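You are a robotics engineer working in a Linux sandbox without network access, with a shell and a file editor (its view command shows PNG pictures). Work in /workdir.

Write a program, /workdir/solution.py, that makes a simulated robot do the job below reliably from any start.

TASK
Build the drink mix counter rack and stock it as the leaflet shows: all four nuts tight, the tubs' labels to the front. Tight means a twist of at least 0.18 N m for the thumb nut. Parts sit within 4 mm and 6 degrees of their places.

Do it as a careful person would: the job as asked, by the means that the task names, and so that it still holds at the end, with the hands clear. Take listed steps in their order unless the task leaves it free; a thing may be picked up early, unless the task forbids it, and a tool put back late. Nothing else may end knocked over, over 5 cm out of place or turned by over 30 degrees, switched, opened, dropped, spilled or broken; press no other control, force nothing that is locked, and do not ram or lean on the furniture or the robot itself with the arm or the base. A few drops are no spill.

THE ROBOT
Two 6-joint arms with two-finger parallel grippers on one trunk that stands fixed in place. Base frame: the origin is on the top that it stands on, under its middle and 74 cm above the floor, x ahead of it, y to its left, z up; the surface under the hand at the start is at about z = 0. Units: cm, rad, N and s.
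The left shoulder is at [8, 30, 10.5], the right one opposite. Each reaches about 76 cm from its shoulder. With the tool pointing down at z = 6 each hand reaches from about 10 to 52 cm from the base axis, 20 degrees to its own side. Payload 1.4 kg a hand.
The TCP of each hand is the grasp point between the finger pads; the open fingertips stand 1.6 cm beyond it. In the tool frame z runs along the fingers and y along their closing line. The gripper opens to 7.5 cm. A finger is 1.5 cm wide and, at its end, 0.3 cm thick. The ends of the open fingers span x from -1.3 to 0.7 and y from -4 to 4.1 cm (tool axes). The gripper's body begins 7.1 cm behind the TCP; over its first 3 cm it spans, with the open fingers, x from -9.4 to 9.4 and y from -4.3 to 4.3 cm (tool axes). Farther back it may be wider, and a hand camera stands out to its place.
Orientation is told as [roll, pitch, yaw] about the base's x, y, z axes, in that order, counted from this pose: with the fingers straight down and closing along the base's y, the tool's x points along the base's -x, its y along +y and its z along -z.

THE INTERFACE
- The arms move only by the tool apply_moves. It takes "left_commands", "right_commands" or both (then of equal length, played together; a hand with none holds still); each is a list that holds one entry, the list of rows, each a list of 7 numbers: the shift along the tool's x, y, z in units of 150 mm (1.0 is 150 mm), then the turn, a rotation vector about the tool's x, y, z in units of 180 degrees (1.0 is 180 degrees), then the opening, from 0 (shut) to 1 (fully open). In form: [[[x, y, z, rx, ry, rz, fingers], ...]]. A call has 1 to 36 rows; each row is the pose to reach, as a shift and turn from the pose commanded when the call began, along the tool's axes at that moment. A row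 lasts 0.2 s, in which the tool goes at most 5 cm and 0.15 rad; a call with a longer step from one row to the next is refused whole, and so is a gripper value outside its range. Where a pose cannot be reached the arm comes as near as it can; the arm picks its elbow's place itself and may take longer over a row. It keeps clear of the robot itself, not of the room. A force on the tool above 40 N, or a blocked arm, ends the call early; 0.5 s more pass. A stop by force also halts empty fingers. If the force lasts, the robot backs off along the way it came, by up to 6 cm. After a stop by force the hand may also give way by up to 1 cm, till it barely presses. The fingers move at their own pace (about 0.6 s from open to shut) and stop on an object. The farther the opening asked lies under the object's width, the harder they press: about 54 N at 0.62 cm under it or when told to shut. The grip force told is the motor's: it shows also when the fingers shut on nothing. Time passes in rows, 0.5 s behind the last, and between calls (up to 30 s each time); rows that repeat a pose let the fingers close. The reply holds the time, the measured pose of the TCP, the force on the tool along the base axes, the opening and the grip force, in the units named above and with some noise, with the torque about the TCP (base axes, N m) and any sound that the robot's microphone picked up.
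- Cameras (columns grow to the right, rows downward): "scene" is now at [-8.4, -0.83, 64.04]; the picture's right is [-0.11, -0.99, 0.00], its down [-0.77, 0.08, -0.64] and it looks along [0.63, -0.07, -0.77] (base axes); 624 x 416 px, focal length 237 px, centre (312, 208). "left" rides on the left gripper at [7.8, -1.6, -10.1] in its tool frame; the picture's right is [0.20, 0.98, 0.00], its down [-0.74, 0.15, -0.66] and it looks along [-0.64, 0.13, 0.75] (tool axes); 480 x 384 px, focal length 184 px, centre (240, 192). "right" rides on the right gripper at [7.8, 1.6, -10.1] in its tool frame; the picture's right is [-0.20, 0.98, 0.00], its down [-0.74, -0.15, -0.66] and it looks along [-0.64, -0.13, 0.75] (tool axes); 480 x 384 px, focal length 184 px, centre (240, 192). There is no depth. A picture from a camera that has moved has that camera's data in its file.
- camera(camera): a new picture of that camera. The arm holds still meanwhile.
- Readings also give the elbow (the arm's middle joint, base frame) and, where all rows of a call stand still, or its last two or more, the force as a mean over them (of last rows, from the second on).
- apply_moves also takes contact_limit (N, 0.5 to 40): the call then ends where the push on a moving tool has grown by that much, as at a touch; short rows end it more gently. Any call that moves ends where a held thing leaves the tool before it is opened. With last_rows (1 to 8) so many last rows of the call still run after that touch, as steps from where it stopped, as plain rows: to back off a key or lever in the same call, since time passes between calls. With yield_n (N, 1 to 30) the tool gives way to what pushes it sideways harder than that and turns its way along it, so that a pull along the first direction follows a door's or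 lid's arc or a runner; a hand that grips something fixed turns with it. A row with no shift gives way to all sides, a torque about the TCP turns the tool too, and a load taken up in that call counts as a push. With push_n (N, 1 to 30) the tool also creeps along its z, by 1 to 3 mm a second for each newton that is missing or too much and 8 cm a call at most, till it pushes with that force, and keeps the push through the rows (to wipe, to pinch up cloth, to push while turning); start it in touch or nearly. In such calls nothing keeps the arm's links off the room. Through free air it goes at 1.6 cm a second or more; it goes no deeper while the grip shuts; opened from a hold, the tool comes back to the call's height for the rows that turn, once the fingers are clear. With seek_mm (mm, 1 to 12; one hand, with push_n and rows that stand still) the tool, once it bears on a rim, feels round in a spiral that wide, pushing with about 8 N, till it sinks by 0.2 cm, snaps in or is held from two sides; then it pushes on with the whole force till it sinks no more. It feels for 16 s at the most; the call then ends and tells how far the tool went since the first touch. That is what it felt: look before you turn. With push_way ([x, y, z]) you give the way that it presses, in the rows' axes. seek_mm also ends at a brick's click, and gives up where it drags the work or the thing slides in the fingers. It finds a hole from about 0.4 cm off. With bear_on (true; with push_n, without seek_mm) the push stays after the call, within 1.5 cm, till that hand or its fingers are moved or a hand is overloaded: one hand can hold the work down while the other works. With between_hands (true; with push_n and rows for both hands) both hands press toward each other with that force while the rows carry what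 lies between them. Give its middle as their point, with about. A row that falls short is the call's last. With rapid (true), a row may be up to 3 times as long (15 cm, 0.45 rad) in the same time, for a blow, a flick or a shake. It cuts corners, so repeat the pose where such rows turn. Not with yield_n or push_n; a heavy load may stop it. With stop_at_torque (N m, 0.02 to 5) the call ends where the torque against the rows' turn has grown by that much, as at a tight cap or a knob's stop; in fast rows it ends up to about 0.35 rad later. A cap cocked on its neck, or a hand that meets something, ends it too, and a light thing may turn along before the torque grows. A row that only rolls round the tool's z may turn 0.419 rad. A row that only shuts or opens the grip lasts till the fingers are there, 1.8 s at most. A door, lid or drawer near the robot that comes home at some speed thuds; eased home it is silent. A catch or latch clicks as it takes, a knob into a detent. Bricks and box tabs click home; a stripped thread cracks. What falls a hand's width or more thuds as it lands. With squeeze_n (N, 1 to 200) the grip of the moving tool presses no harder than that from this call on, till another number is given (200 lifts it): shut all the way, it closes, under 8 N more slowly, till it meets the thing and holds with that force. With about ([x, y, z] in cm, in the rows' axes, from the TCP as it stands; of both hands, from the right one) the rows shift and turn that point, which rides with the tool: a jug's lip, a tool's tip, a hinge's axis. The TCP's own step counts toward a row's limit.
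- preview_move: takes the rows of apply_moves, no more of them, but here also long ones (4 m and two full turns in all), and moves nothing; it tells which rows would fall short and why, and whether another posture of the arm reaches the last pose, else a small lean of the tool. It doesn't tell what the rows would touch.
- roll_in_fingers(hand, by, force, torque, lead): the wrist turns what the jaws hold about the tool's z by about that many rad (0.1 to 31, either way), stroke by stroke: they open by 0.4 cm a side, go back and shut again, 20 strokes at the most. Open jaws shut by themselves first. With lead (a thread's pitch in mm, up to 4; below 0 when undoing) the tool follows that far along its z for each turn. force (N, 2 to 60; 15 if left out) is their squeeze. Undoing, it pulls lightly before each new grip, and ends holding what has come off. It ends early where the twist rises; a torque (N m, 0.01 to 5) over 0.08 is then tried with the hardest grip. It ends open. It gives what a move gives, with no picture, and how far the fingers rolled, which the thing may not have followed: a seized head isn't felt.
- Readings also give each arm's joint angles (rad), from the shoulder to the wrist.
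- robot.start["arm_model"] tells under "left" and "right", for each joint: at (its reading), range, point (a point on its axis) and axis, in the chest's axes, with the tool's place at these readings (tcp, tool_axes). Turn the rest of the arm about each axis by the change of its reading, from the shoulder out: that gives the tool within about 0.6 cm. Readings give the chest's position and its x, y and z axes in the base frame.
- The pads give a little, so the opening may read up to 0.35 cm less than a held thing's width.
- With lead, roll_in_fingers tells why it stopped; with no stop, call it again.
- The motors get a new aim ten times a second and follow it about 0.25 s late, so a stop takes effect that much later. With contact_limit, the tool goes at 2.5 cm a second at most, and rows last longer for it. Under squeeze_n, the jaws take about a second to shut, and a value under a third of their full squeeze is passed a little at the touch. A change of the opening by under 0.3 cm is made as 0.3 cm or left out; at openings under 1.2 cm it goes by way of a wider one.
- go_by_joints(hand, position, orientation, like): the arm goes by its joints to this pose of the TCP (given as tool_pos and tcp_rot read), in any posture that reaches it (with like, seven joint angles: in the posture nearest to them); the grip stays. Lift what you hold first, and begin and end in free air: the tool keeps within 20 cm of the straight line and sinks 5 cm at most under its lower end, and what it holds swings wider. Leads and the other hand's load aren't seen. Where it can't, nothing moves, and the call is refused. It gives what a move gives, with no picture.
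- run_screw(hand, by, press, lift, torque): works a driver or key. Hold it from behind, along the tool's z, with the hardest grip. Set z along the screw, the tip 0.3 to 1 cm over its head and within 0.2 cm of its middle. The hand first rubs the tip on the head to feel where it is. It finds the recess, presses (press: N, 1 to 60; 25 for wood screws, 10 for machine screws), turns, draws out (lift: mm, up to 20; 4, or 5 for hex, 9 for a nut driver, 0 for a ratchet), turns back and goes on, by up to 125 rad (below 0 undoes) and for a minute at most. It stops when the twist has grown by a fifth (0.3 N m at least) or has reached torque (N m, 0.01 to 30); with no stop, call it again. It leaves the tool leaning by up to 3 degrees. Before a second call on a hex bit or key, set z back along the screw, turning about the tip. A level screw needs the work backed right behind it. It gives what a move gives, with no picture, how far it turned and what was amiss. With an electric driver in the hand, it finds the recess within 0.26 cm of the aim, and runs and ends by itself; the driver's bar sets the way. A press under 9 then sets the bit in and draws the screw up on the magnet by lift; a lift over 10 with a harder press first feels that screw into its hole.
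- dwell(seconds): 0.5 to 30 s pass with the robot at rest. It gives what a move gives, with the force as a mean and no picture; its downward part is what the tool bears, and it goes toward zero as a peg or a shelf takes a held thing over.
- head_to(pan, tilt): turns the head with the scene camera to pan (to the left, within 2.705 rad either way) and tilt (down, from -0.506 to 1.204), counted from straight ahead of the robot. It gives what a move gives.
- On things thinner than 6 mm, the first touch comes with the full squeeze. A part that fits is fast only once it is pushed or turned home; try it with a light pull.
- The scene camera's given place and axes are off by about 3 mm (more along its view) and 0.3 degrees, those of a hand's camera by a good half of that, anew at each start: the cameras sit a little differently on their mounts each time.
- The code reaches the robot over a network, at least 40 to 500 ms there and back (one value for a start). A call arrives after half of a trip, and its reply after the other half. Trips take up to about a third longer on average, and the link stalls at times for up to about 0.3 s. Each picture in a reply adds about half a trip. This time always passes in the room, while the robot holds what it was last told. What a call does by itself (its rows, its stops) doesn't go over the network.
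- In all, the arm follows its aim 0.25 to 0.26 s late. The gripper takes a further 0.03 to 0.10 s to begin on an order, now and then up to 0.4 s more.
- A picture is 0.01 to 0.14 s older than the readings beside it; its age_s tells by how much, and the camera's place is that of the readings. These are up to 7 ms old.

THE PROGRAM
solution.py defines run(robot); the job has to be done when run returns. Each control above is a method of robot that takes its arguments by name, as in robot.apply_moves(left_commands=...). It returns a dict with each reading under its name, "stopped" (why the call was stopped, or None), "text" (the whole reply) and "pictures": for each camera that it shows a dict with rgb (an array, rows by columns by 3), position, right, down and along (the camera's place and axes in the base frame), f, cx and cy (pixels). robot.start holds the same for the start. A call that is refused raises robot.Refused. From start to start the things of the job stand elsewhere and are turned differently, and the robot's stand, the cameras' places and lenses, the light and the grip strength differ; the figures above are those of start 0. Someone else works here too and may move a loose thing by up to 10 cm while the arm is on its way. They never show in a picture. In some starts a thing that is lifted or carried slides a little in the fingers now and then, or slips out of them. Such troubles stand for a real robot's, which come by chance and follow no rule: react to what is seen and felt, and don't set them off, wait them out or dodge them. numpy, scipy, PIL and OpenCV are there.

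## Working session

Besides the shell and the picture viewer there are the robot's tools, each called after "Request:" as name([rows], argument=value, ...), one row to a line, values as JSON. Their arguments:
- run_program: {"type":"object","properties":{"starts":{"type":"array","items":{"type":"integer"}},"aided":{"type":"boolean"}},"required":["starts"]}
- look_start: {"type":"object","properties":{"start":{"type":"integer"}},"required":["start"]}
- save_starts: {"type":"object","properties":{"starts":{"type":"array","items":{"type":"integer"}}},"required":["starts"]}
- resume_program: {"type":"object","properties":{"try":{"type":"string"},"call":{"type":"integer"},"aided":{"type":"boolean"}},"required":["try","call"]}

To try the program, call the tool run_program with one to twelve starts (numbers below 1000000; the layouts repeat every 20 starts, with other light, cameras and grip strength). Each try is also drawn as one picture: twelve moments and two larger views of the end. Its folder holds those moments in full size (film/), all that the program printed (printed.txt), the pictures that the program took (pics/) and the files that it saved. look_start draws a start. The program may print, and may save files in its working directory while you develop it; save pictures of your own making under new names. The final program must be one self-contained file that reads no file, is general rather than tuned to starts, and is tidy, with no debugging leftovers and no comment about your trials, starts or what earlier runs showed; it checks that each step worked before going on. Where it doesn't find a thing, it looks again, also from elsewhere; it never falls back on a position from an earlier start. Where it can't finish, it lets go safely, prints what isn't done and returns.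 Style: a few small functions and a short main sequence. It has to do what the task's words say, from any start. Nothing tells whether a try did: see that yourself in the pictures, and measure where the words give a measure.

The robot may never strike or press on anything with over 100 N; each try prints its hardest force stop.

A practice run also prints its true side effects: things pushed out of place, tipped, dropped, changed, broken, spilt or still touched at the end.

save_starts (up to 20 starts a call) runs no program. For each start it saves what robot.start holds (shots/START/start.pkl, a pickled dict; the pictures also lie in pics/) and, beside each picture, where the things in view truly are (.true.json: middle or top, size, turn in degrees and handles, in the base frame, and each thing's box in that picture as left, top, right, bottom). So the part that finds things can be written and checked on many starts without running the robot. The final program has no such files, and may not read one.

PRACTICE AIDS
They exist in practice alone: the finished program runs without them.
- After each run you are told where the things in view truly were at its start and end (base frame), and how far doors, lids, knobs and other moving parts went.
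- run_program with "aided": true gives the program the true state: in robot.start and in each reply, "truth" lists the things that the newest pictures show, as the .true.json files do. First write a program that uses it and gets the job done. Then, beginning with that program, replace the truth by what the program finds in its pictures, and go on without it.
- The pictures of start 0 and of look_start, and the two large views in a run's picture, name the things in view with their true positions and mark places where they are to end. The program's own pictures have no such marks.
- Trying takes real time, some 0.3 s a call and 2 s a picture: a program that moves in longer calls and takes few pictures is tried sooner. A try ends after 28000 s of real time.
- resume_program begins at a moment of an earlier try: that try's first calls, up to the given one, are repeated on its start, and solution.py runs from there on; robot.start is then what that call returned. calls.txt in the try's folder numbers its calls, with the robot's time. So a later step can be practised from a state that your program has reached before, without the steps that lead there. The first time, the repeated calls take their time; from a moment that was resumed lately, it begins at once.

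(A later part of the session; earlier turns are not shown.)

```bash
cd /workdir; for s in 159 149 157; do grep "   check" runs/045_start$s/dev.txt | cut -c1-150 | tail -7; done; grep -n "def read_label" -B32 -A45 src/e_find.py; cat src/h_build.py
```

```text
[792 1638s]    check sign True [-0.21  0.24 -0.1   1.    0.09 -0.03]
[792 1638s]    check lemon tub True [-0.04 -0.31  0.04 -0.1   0.63 -0.25]
[792 1638s]    check orange tub True [-0.1  -0.11 -0.01  0.14  0.02 -0.89]
[795 1649s]    check lemon tub True [ 0.26  0.2  -0.02  0.83 -0.13 -2.16]
[795 1649s]    check orange tub True [ 0.19  0.11  0.   -0.08 -0.1  -2.22]
[795 1649s]    check lemon tub True [ 0.11  0.13  0.04  0.46  0.12 -2.42]
[795 1649s]    check orange tub True [ 0.01  0.1   0.    0.28  0.04 -3.91]
[738 1325s]    check sign True [-0.21  0.21 -0.14  1.07  0.03 -0.15]
[738 1325s]    check lemon tub True [-0.05  0.12  0.01  0.2  -0.64 -1.29]
[738 1325s]    check orange tub True [-0.18 -0.06  0.    0.06  0.17  1.99]
[738 1325s]    check lemon tub True [-0.11 -0.15  0.01  0.1  -0.36  0.92]
[738 1325s]    check orange tub True [-0.08 -0.08  0.01 -0.19 -0.08 -0.59]
[738 1325s]    check lemon tub True [ 0.03 -0.08  0.03 -0.4  -0.16 -1.31]
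[738 1325s]    check orange tub True [-0.04 -0.03 -0.    0.08  0.35  1.4 ]
[960 1644s]    check sign True [ 0.02  0.19 -0.13  0.89  0.06  0.08]
[960 1644s]    check lemon tub True [ 0.14 -0.01  0.04  0.19  0.44  0.26]
[960 1644s]    check orange tub True [ 0.17  0.05 -0.02  0.22  0.25  0.21]
[960 1644s]    check lemon tub True [-0.15 -0.04  0.05 -0.25  0.62  0.47]
[960 1644s]    check orange tub True [ 0.25  0.02 -0.   -0.03  0.11 -0.36]
[960 1644s]    check lemon tub True [ 0.04 -0.23  0.    0.48  0.52  1.18]
[960 1644s]    check orange tub True [ 0.01  0.15 -0.01  0.11 -0.48 -0.24]
195-        things = [thing for thing in things if not search(world, view, thing, anyhow=anyhow)]
196-        if not things:
197-            break
198-    return things
199-
200-
201-def expect_parts(world):
202-    """Enters the parts of the job, all still missing."""
203-    for kind, flavours in LOOSE.items():
204-        for flavour in flavours:
205-            world.add(kind, np.eye(4), flavour=flavour)
206-    for kind, local in IN_HOLDER:
207-        world.add(kind, local, PLAY_IN_SLOT[kind], world.the("holder")).missing = False
208-
209-
210-def find_bounds(world, colours):
211-    """Marks the leaflet that leans behind the tubs, and the neighbours' things on either side, as being in the way."""
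212-    places = np.array([t.place() for t in world.things if not t.lost])
213-    world.right_end, world.left_end = places[:, 1].min() - 7, max(41, places[:, 1].max() + 7)
214-    xs, middle = np.arange(44, 62, 0.5), world.the("base").place()[1] + 3
215-    paleness = colours.at(colours.logs[..., 1:3].sum(2), grid(xs, middle + np.arange(-18, 19), [0]))[0].reshape(len(xs), -1)
216-    foot = xs[np.median(paleness[3:] - paleness[:-3], axis=1).argmax()]
217-    world.fixtures["leaflet"] = LEAFLET, shift(foot - 1, middle) @ turn(y=22 * DEG)
218-    world.fence(world.right_end, world.left_end)
219-
220-
221-# A tub's wall by bearing from the middle of its label and by height, and where that wall is printed white.
222-BEARING, HEIGHT = np.meshgrid(np.arange(0.5, 360), np.arange(0.9, 4.2, 0.2))
223-WALL = np.dstack([2.1 * np.sin(BEARING * DEG), -2.1 * np.cos(BEARING * DEG), HEIGHT])
224-WHITE = (abs(BEARING - 180) > 129) | (abs(BEARING - 123.5) < 35.5) & (abs(HEIGHT - 2.53) < 1.33)
225-
226-
227:def read_label(world, view, tub):
228-    """Adds to the tub's clues how badly each of its turns explains the picture, and turns it to the best."""
229-    T, camera = tub.pose(), view.owner.camera_pose()
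230-    points, outward = carry(T, WALL), (WALL * [1, 1, 0] / 2.1) @ T[:3, :3].T
231-    rays = camera[:3, 3] - points
232-    distance, pixels = norm(rays, axis=2), view.project(carry(inv(camera), points))
233-    facing = (rays * outward).sum(2) / distance
234-    shown = (facing > 0.2) & view.free[view.index(pixels)]
235-    if shown.sum() < 200 or distance.mean() > 40:
236-        return
237-    shown[shown] = ~hidden(camera[:3, 3], (points + 0.15 * outward)[shown], world.solids(), world.balls_in(view))
238-    rgb = cv2.remap(np.float32(view.rgb), np.float32(pixels), None, cv2.INTER_LINEAR) + 5
239-    white = np.clip((rgb[..., 2] / rgb[..., :2].max(2) - 0.35) / 0.5, 0, 1)
240-    against = shown * facing * np.minimum(1, 22 / distance) ** 3 * (1 - 2 * white)
241-    tub.clues = tub.clues + np.fft.irfft(np.fft.rfft(against) * np.fft.rfft(WHITE).conj()).mean(0)
242-    best = int(gaussian_filter1d(tub.clues, 2, mode="wrap").argmin())
243-    tub.mean, tub.clues = tub.mean @ turn(z=best * DEG), np.roll(tub.clues - tub.clues[best], -best)
244-
245-
246-def label_doubt(tub):
247-    """By how many degrees the tub's turn may be off."""
248-    return abs(np.arange(-180, 180))[np.roll(tub.clues * np.ones(360), 180) < 0.6].max()


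# ---------------------------------------------------------------- fitting the parts

def offset(thing, goal):
    """How the part lies against the goal, as a twist in the goal's axes."""
    return to_twist(inv(goal) @ thing.pose())


def about(point, motion):
    return shift(*point) @ motion @ shift(*-np.array(point))


def watch(world, arm, points, facing):
    """Brings the other hand's camera to where it sees these points of the work."""
    go_and_see(world, world.other(arm), points, 19, 3, facing)


def follow_load(world, arm, thing):
    """Makes sure that the held part shows, if need be to the other hand."""
    if not check_load(world, arm, thing):
        go_and_see(world, world.other(arm), top_of(thing), 20, 3)
        if not check_load(world, arm, thing):
            raise Trouble(f"the {thing} does not show in the fingers")


def enter(world, arm, thing, way, corner, depth, enough=0.3):
    """Lowers the held part till that corner of it is deep enough in its fit; way(height) gives its pose with the
    corner that high above the rim. Where it lands on the rim, it is lifted and aimed anew."""
    def tool(height):
        return way(height) @ inv(thing.mean)

    def miss():
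        return carry(thing.pose(), corner) - carry(way(0), corner)

    for _ in range(8):
        arm.slide(tool(0.6))
        follow_load(world, arm, thing)
        arm.settle(tool(0.35), 0.1)
        log("   hover", miss(), offset(thing, way(0)) / spread(1, 1))
        arm.advance(tool(-depth))
        follow_load(world, arm, thing)
        log("   down ", miss(), offset(thing, way(0)) / spread(1, 1))
        if miss()[2] < -enough:
            return
        arm.advance(way(0.5) @ inv(way(0)) @ arm.pose())
    raise Trouble(f"the {thing} does not go in")


def leave(world, arm, thing, seat, play):
    """Lets go of a part of the rack, and looks whether it stays in its seat."""
    base, other = world.the("base"), world.other(arm)
    let_go(world, arm, thing, base, play)
    spin = turn(z=offset(thing, seat)[5] * thing.shape.round)
    thing.seat, thing.clues = inv(base.pose()) @ seat, 0.15 * thing.clues
    thing.put(base, thing.seat @ spin, play * 2)
    seen = any([shows(world, eye, thing) for eye in ([arm] if other.is_parked() else [other, arm])])
    log("   end  ", offset(thing, seat) / spread(1, 1), seen, label_doubt(thing))
    if not seen or not sits(world, thing) or thing.kind == "tub" and label_doubt(thing) > 4:
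        inspect(world, thing)
        log("   end  ", offset(thing, seat) / spread(1, 1), seen, label_doubt(thing))
    thing.placed = sits(world, thing)
    if not thing.placed:
        raise Trouble(f"the {thing} does not sit right")


def sits(world, thing, slack=1.0):
    miss = offset(thing, world.the("base").pose() @ thing.seat) / slack
    aside, above = {"nut": (0.5, 0.7), "tub": (0.27, 0.3)}.get(thing.kind, (0.5, 0.3))
    return norm(miss[:2]) < aside and abs(miss[2]) < above and norm(miss[3:5 if thing.kind == "nut" else 6]) < 4 * DEG


def inspect(world, thing):
    """Looks at a part of the rack from the front, to make sure that it is there."""
    for arm in sorted(world.arms, key=lambda arm: norm(arm.pivots[0, :2] - thing.place()[:2])):
        go_and_see(world, world.work_with(arm), top_of(thing), 18, 3, [0, 0, 0.6] - world.the("base").pose()[:3, 1])
        if shows(world, arm, thing):
            return
    thing.missing, thing.placed = True, False
    raise Trouble(f"the {thing} is not at its place")


IN_CHANNEL = spread((0.08, 0.1, 0.03), (0.15, 0.6, 0.4))


def fit_frame(world, side):
    base, depth, corner = world.the("base"), CHANNEL_TOP - PLATE, (0, 8.5, 0)

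    def goal(y=0.0, z=0.0, tilt=0.0):
        return base.pose() @ channel(side) @ shift(0, y, z) @ about(corner, turn(x=-tilt * DEG))

    _, frame, arm, _, _ = pick(world, world.loose("frame")[:1], [(goal(-0.8, 0.5, 4.5), 0)])
    carry_over(world, arm, frame, lambda: goal(-0.8, depth, 4.5), 0)
    watch(world, arm, carry(goal(), grid([0], (-8, -4, 0, 4, 8), (2, 5))), -side * base.pose()[:3, 0])
    enter(world, arm, frame, lambda height: goal(-0.8, depth + height, 4.5), corner, 1.0)
    for y, z, tilt in ((0.6, 0.7, 4.5), (0.5, 0.2, 0), (0, -0.6, 0)):
        arm.advance(goal(y, z, tilt) @ inv(frame.mean))
        check_load(world, arm, frame)
        log("   step ", offset(frame, goal()) / spread(1, 1))
    leave(world, arm, frame, goal(), IN_CHANNEL)


def frame_at(world, side):
    """The frame that stands on this side of the base."""
    return max((t for t in world.all("frame") if t.placed), key=lambda t: side * t.mean[0, 3])


def stud(world, side, level):
    """The pose of a stud's foot."""
    return frame_at(world, side).pose() @ shift(0, *STEPS[level])


def across(left, right):
    """The level pose half way between two places, with its x toward the second."""
    return planar(*(left + right)[:2] / 2, np.arctan2(*(right - left)[1::-1]), (left + right)[2] / 2)


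def slanting(side, first, second, inward=0.0):
    """A pose across the rack, raised by `first` over the frame on that side and by `second` over the other."""
    return shift(-side * inward, 0, (first + second) / 2) @ turn(y=side * (second - first) / (2 * SPAN))


def take_across(world, kind, home):
    """Takes a part that goes across the rack either way round. Returns the arm, the part, the rack's side on which
    the hand's camera will be, and the part's turn."""
    goals = [(home @ turn(z=angle), 0) for angle in (0, np.pi)]
    plan = pick(world, world.loose(kind), goals)
    flip = inv(home) @ plan.goal
    return plan.arm, plan.thing, np.sign((flip @ plan.grasp)[0, 0]), flip


ON_STUDS = spread((0.08, 0.08, 0.03), (0.3, 0.15, 0.4))


def fit_shelf(world, level):
    def home():
        return across(*[stud(world, side, level)[:3, 3] for side in (-1, 1)])

    arm, shelf, side, flip = take_across(world, "shelf", home())

    def goal(first, second):
        return home() @ slanting(side, first, second) @ flip

    carry_over(world, arm, shelf, lambda: goal(STUD, STUD + 1.2), 0)
    watch(world, arm, carry(home(), grid(-side * np.array([4, 8, 10.7, 12.5]), (-2.8, 0, 2.8), [STUD + 1])), -home()[:3, 1])
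    holes = carry(flip, [(side * SPAN, 0, 0), (-side * SPAN, 0, 0)])
    for frame in world.all("frame"):
        frame.play = spread((0.08, 0.1, 0.03), (0.15, 1.5, 0.4))
    enter(world, arm, shelf, lambda height: goal(STUD + height, STUD + height + 1.2), holes[0], 0.8)
    enter(world, arm, shelf, lambda height: goal(STUD - 0.9, STUD + height), holes[1], 0.9)
    arm.advance(goal(-0.4, -0.4) @ inv(shelf.mean))
    check_load(world, arm, shelf)
    log("   in   ", offset(shelf, goal(0, 0)) / spread(1, 1))
    leave(world, arm, shelf, goal(0, 0), ON_STUDS)


IN_SLOTS = spread((0.12, 0.06, 0.04), (0.8, 0.15, 0.2))


def fit_sign(world):
    def home():
        return across(*[carry(frame_at(world, side).pose(), (0, SLOT_Y, SLOT_BOTTOM - NOTCH)) for side in (-1, 1)])

    depth = POST_TOP - SLOT_BOTTOM
    arm, sign, side, flip = take_across(world, "sign", home() @ shift(z=depth))

    def goal(first, second, inward=0.0):
        return home() @ about((0, 0, NOTCH), slanting(side, first, second, inward)) @ flip

    carry_over(world, arm, sign, lambda: goal(depth, depth + 2.6, 0.6), 0)
    watch(world, arm, carry(home(), grid(-side * np.array([4, 8, 10.7, 12.5]), [0], (3, 5, 8))),
          -home()[:3, 1] - side * home()[:3, 0])
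    ears = carry(flip, [(side * SPAN, 0, NOTCH), (-side * SPAN, 0, NOTCH)])
    enter(world, arm, sign, lambda height: goal(depth + height, depth + height + 2.6, 0.6), ears[0], 0.9)
    arm.advance(goal(1.6, depth + 1.7, -0.35) @ inv(sign.mean))
    enter(world, arm, sign, lambda height: goal(1.6, depth + height, -0.35), ears[1], 1.0)
    for outward in (0.6, 0.9, 1.2):
        for waypoint in ((1.6, 1.7, 0.5), (0.1, 1.7, 0.5), (0, 1.7, -outward), (-0.4, -0.5, -outward)):
            arm.advance(goal(*waypoint) @ inv(sign.mean))
            check_load(world, arm, sign)
            log("   step ", offset(sign, goal(*waypoint)) / spread(1, 1))
        if offset(sign, goal(0, 0))[2] < 0.35:
            break
    leave(world, arm, sign, goal(0, 0), IN_SLOTS)
```

```bash
cd /workdir; cat src/a_shapes.py src/i_nuts.py; cat /tmp/dry1.txt
```

```text
"""Builds the drink mix counter rack and stocks it.

Lengths are in cm and angles in rad; a pose is a 4 x 4 matrix, a twist is (shift, turn). One Kalman filter holds
the calibration of arms and cameras and the poses of all parts; every picture updates it by the parts' edges.
"""
import contextlib
import functools
import itertools
from typing import NamedTuple

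import cv2
import numpy as np
from scipy.ndimage import gaussian_filter1d
from scipy.sparse.csgraph import dijkstra
from scipy.spatial import KDTree
from scipy.spatial.distance import cdist
from scipy.spatial.transform import Rotation

DEG = np.pi / 180
RANDOM = np.random.default_rng(0)
norm = np.linalg.norm


class Trouble(Exception):
    """A step did not work."""


# ---------------------------------------------------------------- poses

def pose(axes=np.eye(3), place=(0, 0, 0)):
    T = np.eye(4)
    T[:3, :3], T[:3, 3] = axes, place
    return T


def shift(x=0, y=0, z=0):
    return pose(place=(x, y, z))


def turn(x=0, y=0, z=0):
    return pose(Rotation.from_rotvec([x, y, z]).as_matrix())


def planar(x, y, yaw, z=0):
    return shift(x, y, z) @ turn(z=yaw)


def inv(T):
    return pose(T[:3, :3].T, -T[:3, :3].T @ T[:3, 3])


def carry(T, points):
    return np.asarray(points, float) @ T[:3, :3].T + T[:3, 3]


def planar_each(x, y, yaw):
    poses = np.tile(np.eye(4), (len(x), 1, 1))
    poses[:, 0, 3], poses[:, 1, 3] = x, y
    poses[:, :3, :3] = Rotation.from_rotvec(np.outer(yaw, (0, 0, 1))).as_matrix()
    return poses


def carry_each(poses, points):
    return points @ poses[:, :3, :3].transpose(0, 2, 1) + poses[:, None, :3, 3]


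def from_twist(v):
    return shift(*v[:3]) @ turn(*v[3:])


def to_twist(T):
    return np.r_[T[:3, 3], Rotation.from_matrix(T[:3, :3]).as_rotvec()]


def between(A, B, part):
    return A @ from_twist(part * to_twist(inv(A) @ B))


def cross_matrix(v):
    return np.cross(np.eye(3), v)


def adjoint(T):
    """Turns a twist in T's axes into one in the outer frame."""
    R = T[:3, :3]
    return np.block([[R, cross_matrix(T[:3, 3]) @ R], [np.zeros((3, 3)), R]])


def yaw_of(T):
    return np.arctan2(T[1, 0], T[0, 0])


def lean_of(T):
    return np.arccos(np.clip(T[2, 2], -1, 1))


def wrap(angle):
    return (angle + np.pi) % (2 * np.pi) - np.pi


def spread(cm, degrees):
    """Six standard deviations from one or three for the shift and one or three for the turn."""
    return np.r_[np.broadcast_to(cm, 3), np.broadcast_to(degrees, 3) * DEG]


DOWN = pose(np.diag([-1.0, 1, -1]))


def pointing(place, yaw, pitch=0.0, roll=0.0):
    """A tool pose: fingers down, the camera's side away from `yaw`, tips swung toward `yaw` by `pitch`."""
    return shift(*place) @ turn(z=yaw) @ turn(x=roll) @ turn(y=-pitch) @ DOWN


# ---------------------------------------------------------------- the parts' shapes

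class Shape:
    """Boxes (x, y, z ranges), upright rounds (x, y, radius, bottom, top) and hole rims (x, y, radius, z).
    At the height of the seam, the rounds' ends do not show as edges."""

    def __init__(self, boxes=(), rounds=(), rims=(), seam=None, spacing=1.6):
        boxes = np.array(boxes, float).reshape(-1, 3, 2)
        self.low, self.high = boxes.min(2), boxes.max(2)
        self.rounds, self.round = list(rounds), not len(boxes)
        blocks = [(*(low + high) / 2, *(high - low) / 2, 0) for low, high in zip(self.low, self.high)]
        blocks += [(x, y, (bottom + top) / 2, 0, 0, (top - bottom) / 2, r) for x, y, r, bottom, top in rounds]
        self.blocks = np.float32(blocks).T[..., None].copy()
        circles = [*rims, *[(x, y, r, z) for x, y, r, *ends in rounds if r > 0.5 for z in ends if z != seam]]
        pieces = [*self.box_edges(), *[piece for circle in circles for piece in self.circle_edges(*circle)]]
        self.middles, self.halves = np.array(pieces).transpose(1, 0, 2)
        self.points = self.filling(spacing)
        self.centre = (self.middles.min(0) + self.middles.max(0)) / 2
        self.radius = norm(self.middles - self.centre, axis=1).max() + 0.5

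    def box_edges(self):
        """Short pieces (middle, half vector) of those box edges that are edges of the whole."""
        for low, high, axis in [(l, h, a) for l, h in zip(self.low, self.high) for a in range(3)]:
            along, u, v = np.roll(np.eye(3), -axis, 0)
            size = high - low
            count = max(1, round(size[axis]))
            half = along * size / count / 2
            around = np.array([[t * half + 0.02 * (i * u + j * v) for i in (-1, 1) for j in (-1, 1)]
                               for t in (-0.7, 0.7)])
            for i, j, k in itertools.product((0, 1), (0, 1), range(count)):
                middle = low + size * (i * u + j * v) + half * (2 * k + 1)
                probes = (middle + around)[:, :, None]
                filled = ((probes > self.low) & (probes < self.high)).all(3).any(2).sum(1)
                if (filled % 2).all():
                    yield middle, half

    @staticmethod
    def circle_edges(x, y, r, z):
        count = 24 if r > 1 else 12
        for a in np.arange(count) * 2 * np.pi / count:
            yield (x + r * np.cos(a), y + r * np.sin(a), z), np.array([-np.sin(a), np.cos(a), 0]) * r * np.pi / count

    def edges(self, eye):
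        """All edge pieces, with the rounds' outlines as they show from the eye."""
        middles, halves = [self.middles], [self.halves]
        for x, y, r, bottom, top in self.rounds:
            away = eye[:2] - (x, y)
            sides = np.arctan2(away[1], away[0]) + np.array([-1, 1]) * np.arccos(min(1, r / norm(away)))
            count = max(2, round(top - bottom + 1))
            heights = bottom + (np.arange(count) + 0.5) / count * (top - bottom)
            middles.append([(x + r * np.cos(a), y + r * np.sin(a), z) for a in sides for z in heights])
            halves.append([(0, 0, (top - bottom) / count / 2)] * (2 * count))
        return np.concatenate(middles), np.concatenate(halves)

    def hides(self, eye, points, skin=0.015):
        """Which points the shape hides from the eye."""
        rays = points - eye
        rays[abs(rays) < 1e-9] = 1e-9
        a, b = (self.low + skin - eye) / rays[:, None], (self.high - skin - eye) / rays[:, None]
        enter, leave = np.minimum(a, b).max(2), np.maximum(a, b).min(2)
        hidden = ((enter < leave) & (enter < 1) & (leave > 0)).any(1)
        for x, y, r, bottom, top in self.rounds:
            start = eye[:2] - (x, y)
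            square, mixed = (rays[:, :2] ** 2).sum(1), rays[:, :2] @ start
            root = np.sqrt(np.maximum(mixed ** 2 - square * (start @ start - (r - 2 * skin) ** 2), 0))
            a, b = (bottom + skin - eye[2]) / rays[:, 2], (top - skin - eye[2]) / rays[:, 2]
            enter = np.maximum((-mixed - root) / square, np.minimum(a, b))
            leave = np.minimum((-mixed + root) / square, np.maximum(a, b))
            hidden |= (enter < leave) & (enter < 1) & (leave > 0)
        return hidden

    def distance(self, points):
        """From each point to the shape; below zero inside."""
        def combined(a, b):
            return np.sqrt(np.maximum(a, 0) ** 2 + np.maximum(b, 0) ** 2) + np.minimum(np.maximum(a, b), 0)

        x, y, z = abs(np.float32(points.T)[:, None] - self.blocks[:3]) - self.blocks[3:6]
        return combined(combined(x, y) - self.blocks[6], z).min(0)

    def filling(self, spacing):
        """Points that stand for the shape when it is moved among others."""
        grids = [itertools.product(*[np.linspace(a, b, int((b - a) / spacing) + 2) for a, b in zip(low, high)])
                 for low, high in zip(self.low, self.high)]
        walls = [(x + r * np.cos(a), y + r * np.sin(a), z) for x, y, r, *ends in self.rounds
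                 for a in np.arange(8) * np.pi / 4 for z in np.linspace(*ends, 3)]
        points = np.array([*itertools.chain(*grids), *self.middles, *walls])
        return points[np.unique(np.round(points / spacing * 1.3), axis=0, return_index=True)[1]]


# The rack's axes: x across it, y from the orange front edge to the back, z up. Origins lie in the bottom faces.
SPAN = 10.7
PLATE, CHANNEL_TOP, CHANNEL_Y = 1.0, 2.6, 0.28
STEPS = {"lower": (-4.8, 3.6), "upper": (2.62, 10.2)}
STUD = 1.7
SLOT_Y, SLOT_BOTTOM, POST_TOP = 7.62, 16.7, 19.4
SHELF_FLOOR, POCKET = 0.4, 5.35
NOTCH, SIGN_HEIGHT = 1.2, 7.2
NUT_HEIGHT, TUB_HEIGHT = 1.5, 6.2
BAR = (-0.59, 0.59)

SHAPES = {
    "base": Shape([[(-12.5, 12.5), (-9.25, 9.75), (0, PLATE)], [(-12.35, 12.35), (-9.75, -9.25), (0, PLATE)]]
                  + [[(x + side * 0.77, x + side * 1.05), (-8.7, 9.25), (0.5, CHANNEL_TOP)]
                     for x in (-SPAN, SPAN) for side in (-1, 1)]
                  + [[(x - 1.05, x + 1.05), ends, (0.5, CHANNEL_TOP)]
                     for x in (-SPAN, SPAN) for ends in ((-8.7, -8.4), (8.95, 9.25))]),
    "frame": Shape([[BAR, (-8.5, 8.5), (0, 1.8)], [BAR, (-8.5, 1.12), (0, STEPS["lower"][1])],
                    [BAR, (-0.68, 1.12), (0, STEPS["upper"][1])], [BAR, (-0.68, 8.5), (8.42, STEPS["upper"][1])],
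                    [BAR, (6.74, 8.5), (0, SLOT_BOTTOM)], [BAR, (6.74, SLOT_Y - 0.24), (0, POST_TOP)],
                    [BAR, (SLOT_Y + 0.24, 8.5), (0, POST_TOP)]],
                   rounds=[(0, y, 0.27, z, z + STUD) for y, z in STEPS.values()]),
    "shelf": Shape([[(-12.5, 12.5), (-2.8, 2.8), (0, SHELF_FLOOR)]]
                   + [[(-8.46, 8.46), (side * 2.45, side * 2.8), (0, 1.79)] for side in (-1, 1)]
                   + [[(x - 0.14, x + 0.14), (-2.7, 2.7), (0, 1.2)] for x in (-7.95, -2.74, 2.74, 7.95)],
                   rims=[(x, 0, 0.36, SHELF_FLOOR) for x in (-SPAN, SPAN)]),
    "sign": Shape([[(-12.5, 12.5), (-0.19, 0.19), (NOTCH, SIGN_HEIGHT)],
                   [(-9.92, 9.92), (-0.19, 0.19), (0, SIGN_HEIGHT)]]),
    "nut": Shape(rounds=[(0, 0, 1.27, 0.51, NUT_HEIGHT), (0, 0, 0.69, 0, 0.51)], rims=[(0, 0, 0.28, NUT_HEIGHT)]),
    "tub": Shape(rounds=[(0, 0, 2.04, 0, 4.9), (0, 0, 2.14, 4.9, TUB_HEIGHT)], seam=4.9),
    "holder": Shape([[(-7.05, 7.05), (-9.5, 9.5), (0, 0.9)]]
                    + [[(x + side * gap, x + side * (gap + 0.58)), (-8.35, 8.35), (0, 2.58)]
                       for x, gap in ((-5.22, 0.4), (0, 0.8), (5.22, 0.8)) for side in (-1, 1)]),
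}


def channel(side):
    """A frame's pose in the base."""
    return shift(side * SPAN, CHANNEL_Y, PLATE)


# The turns in which a part can lie on the table, first the usual one. A nut that is left at 104 degrees tips on.
RESTS = {"base": [turn()], "holder": [turn()], "shelf": [turn()], "sign": [],
         "frame": [turn(y=side * np.pi / 2) for side in (1, -1)],
         "nut": [turn(x=-tilt * DEG) for tilt in (0, 41.5, 90, 104, 180)], "tub": [turn(), turn(x=-88.6 * DEG)]}
# And the turns in which it may lean on something after a fall.
LEANING = {"tub": [turn(x=-tilt * DEG) for tilt in (18, 40, 65)],
           "shelf": [turn(*tilts * DEG) for tilts in np.array([(22, 0), (-22, 0), (0, 16), (0, -16)])],
           "frame": [turn(y=tilt * DEG) for tilt in (-68, -45, -22, 22, 45, 68)]}


def resting(shape, rest):
    return shift(z=-carry(rest, shape.middles)[:, 2].min()) @ rest


def upright(T):
    return lean_of(T) < 15 * DEG


# ---------------------------------------------------------------- the nuts

ON_STUD = spread((0.05, 0.05, 0.2), (1, 1, 0.1))
LOOSE_GAP, THREAD, TWIST = GRIPS["nut"].most + 0.8, 0.1, 0.36


def set_nut(world, side, level):
    """Puts a nut over the stud, and returns it."""
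    def way(height, yaw):
        return shift(*stud(world, side, level)[:3, 3]) @ planar(0, 0, yaw, STUD + height)

    _, nut, arm, _, goal = pick(world, world.loose("nut"), [(way(-0.8, yaw * DEG), 0) for yaw in ALL_ROUND])
    way = functools.partial(way, yaw=yaw_of(goal))
    carry_over(world, arm, nut, lambda: way(0), 0)
    enter(world, arm, nut, way, (0, 0, 0), 0.9, 0.55)
    leave(world, arm, nut, way(-0.75), ON_STUD)
    return nut


def nut_tool(foot, yaw, tips=0.65):
    """The tool round the stud with this foot, its tips that high above the shelf."""
    return touching(foot + [0, 0, SHELF_FLOOR + tips], 0, yaw / DEG, 0)


def free_turn(world, arm, nut, foot):
    """The widest range of yaws in which the hand can work the nut on the stud with this foot."""
    yaws = arm.bearing(foot) + np.arange(-120, 121, 5) * DEG
    good, daring = np.ones(len(yaws), bool), min(0.5, 0.1 * world.troubles)
    for tips in (0.65, 2.2):
        Q, room = arm.solve([nut_tool(foot, yaw, tips) for yaw in yaws])
        good &= (room > 0.02) & (world.clearance(arm, Q, LOOSE_GAP, [nut], bare=True) > 0.25 - daring)
        good &= world.gaps(arm.balls(Q, LOOSE_GAP)[:, 3:], [t for t in world.things if t.kind != "frame"]) > 0.9 - daring
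    runs = np.flatnonzero(np.diff(np.r_[0, good, 0])).reshape(-1, 2)
    first, last = max(runs, key=lambda run: run[1] - run[0], default=(0, 1))
    return yaws[first], yaws[last - 1]


def stroke(arm, foot, high, low, pace):
    """Grips the nut and turns it from the high yaw to the low one, pressing lightly, then opens and goes back.
    Returns how far it turned, and whether the twist ended it."""
    arm.opening = 0
    stopped = arm.follow([arm.q, *arm.line(nut_tool(foot, low, 0.45), 1, pace)], False,
                         rapid=pace > 0.14, stop_at_torque=TWIST)
    gap, miss = arm.gap, norm(arm.pose()[:2, 3] - foot[:2])
    went = wrap(high - yaw_of(arm.pose() @ DOWN))
    log("   stroke", round(went / DEG), stopped and stopped[:60], gap, round(miss, 2), arm.reply[arm.side + "_torque"])
    if abs(gap - GRIPS["nut"].most) > 0.4 or miss > 0.9:
        raise Trouble("the fingers lost a nut while turning it")
    arm.opening = LOOSE_GAP
    arm.follow([arm.q, *arm.line(nut_tool(foot, high), 1, 0.27)], rapid=True)
    return went, "torque" in (stopped or "")


def fit_nut(world, side, level):
    """Runs a nut down its stud, till it sits on the shelf and twice withstands the twist."""
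    def foot():
        return stud(world, side, level)[:3, 3]

    def height():
        nut.loosen(spread((0.02, 0.02, 0.15), 0.1))
        if not shows(world, arm, nut):
            raise Trouble("a nut does not show on its stud")
        log("   height", round(nut.place()[2] - foot()[2] - SHELF_FLOOR, 2))
        return nut.place()[2] - foot()[2] - SHELF_FLOOR

    nut = world.at("nut", stud(world, side, level))
    if not nut or not nut.placed:
        nut = set_nut(world, side, level)
    elif world.troubles:
        nut.loosen(ON_STUD)
        inspect(world, nut)
    ranges = {arm: free_turn(world, arm, nut, foot()) for arm in world.arms}
    arm = max(ranges, key=lambda arm: np.ptp(ranges[arm]))
    low, high = ranges[arm]
    if high - low < (30 - 3 * world.troubles) * DEG:
        raise Trouble("neither hand can turn a nut")
    world.work_with(arm).grip(LOOSE_GAP)
    reach(world, arm, *[nut_tool(foot(), high, tips) for tips in (3, 2.3)])
    height()
    arm.settle(nut_tool(foot(), high, 2.3), 0.2)
    arm.advance(nut_tool(foot(), high))
    turns, firm = 0, 0
    while firm < 2:
        above, until = height(), turns + 1.4
        while turns < until and firm < 2:
            arm.settle(nut_tool(foot(), high), 0.35)
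            near = above - (turns + 1.4 - until) * THREAD < 0.12
            went, twisted = stroke(arm, foot(), high, low, 0.1 if near or firm else 0.27)
            turns, firm = turns + max(went / (2 * np.pi), 0.05), firm + 1 if twisted and (not firm or went < 0.8) else twisted
        if turns > 11:
            raise Trouble("a nut does not come tight")
    if height() > 0.15:
        raise Trouble("a nut jams above the shelf")
    back_off(world, arm)
```

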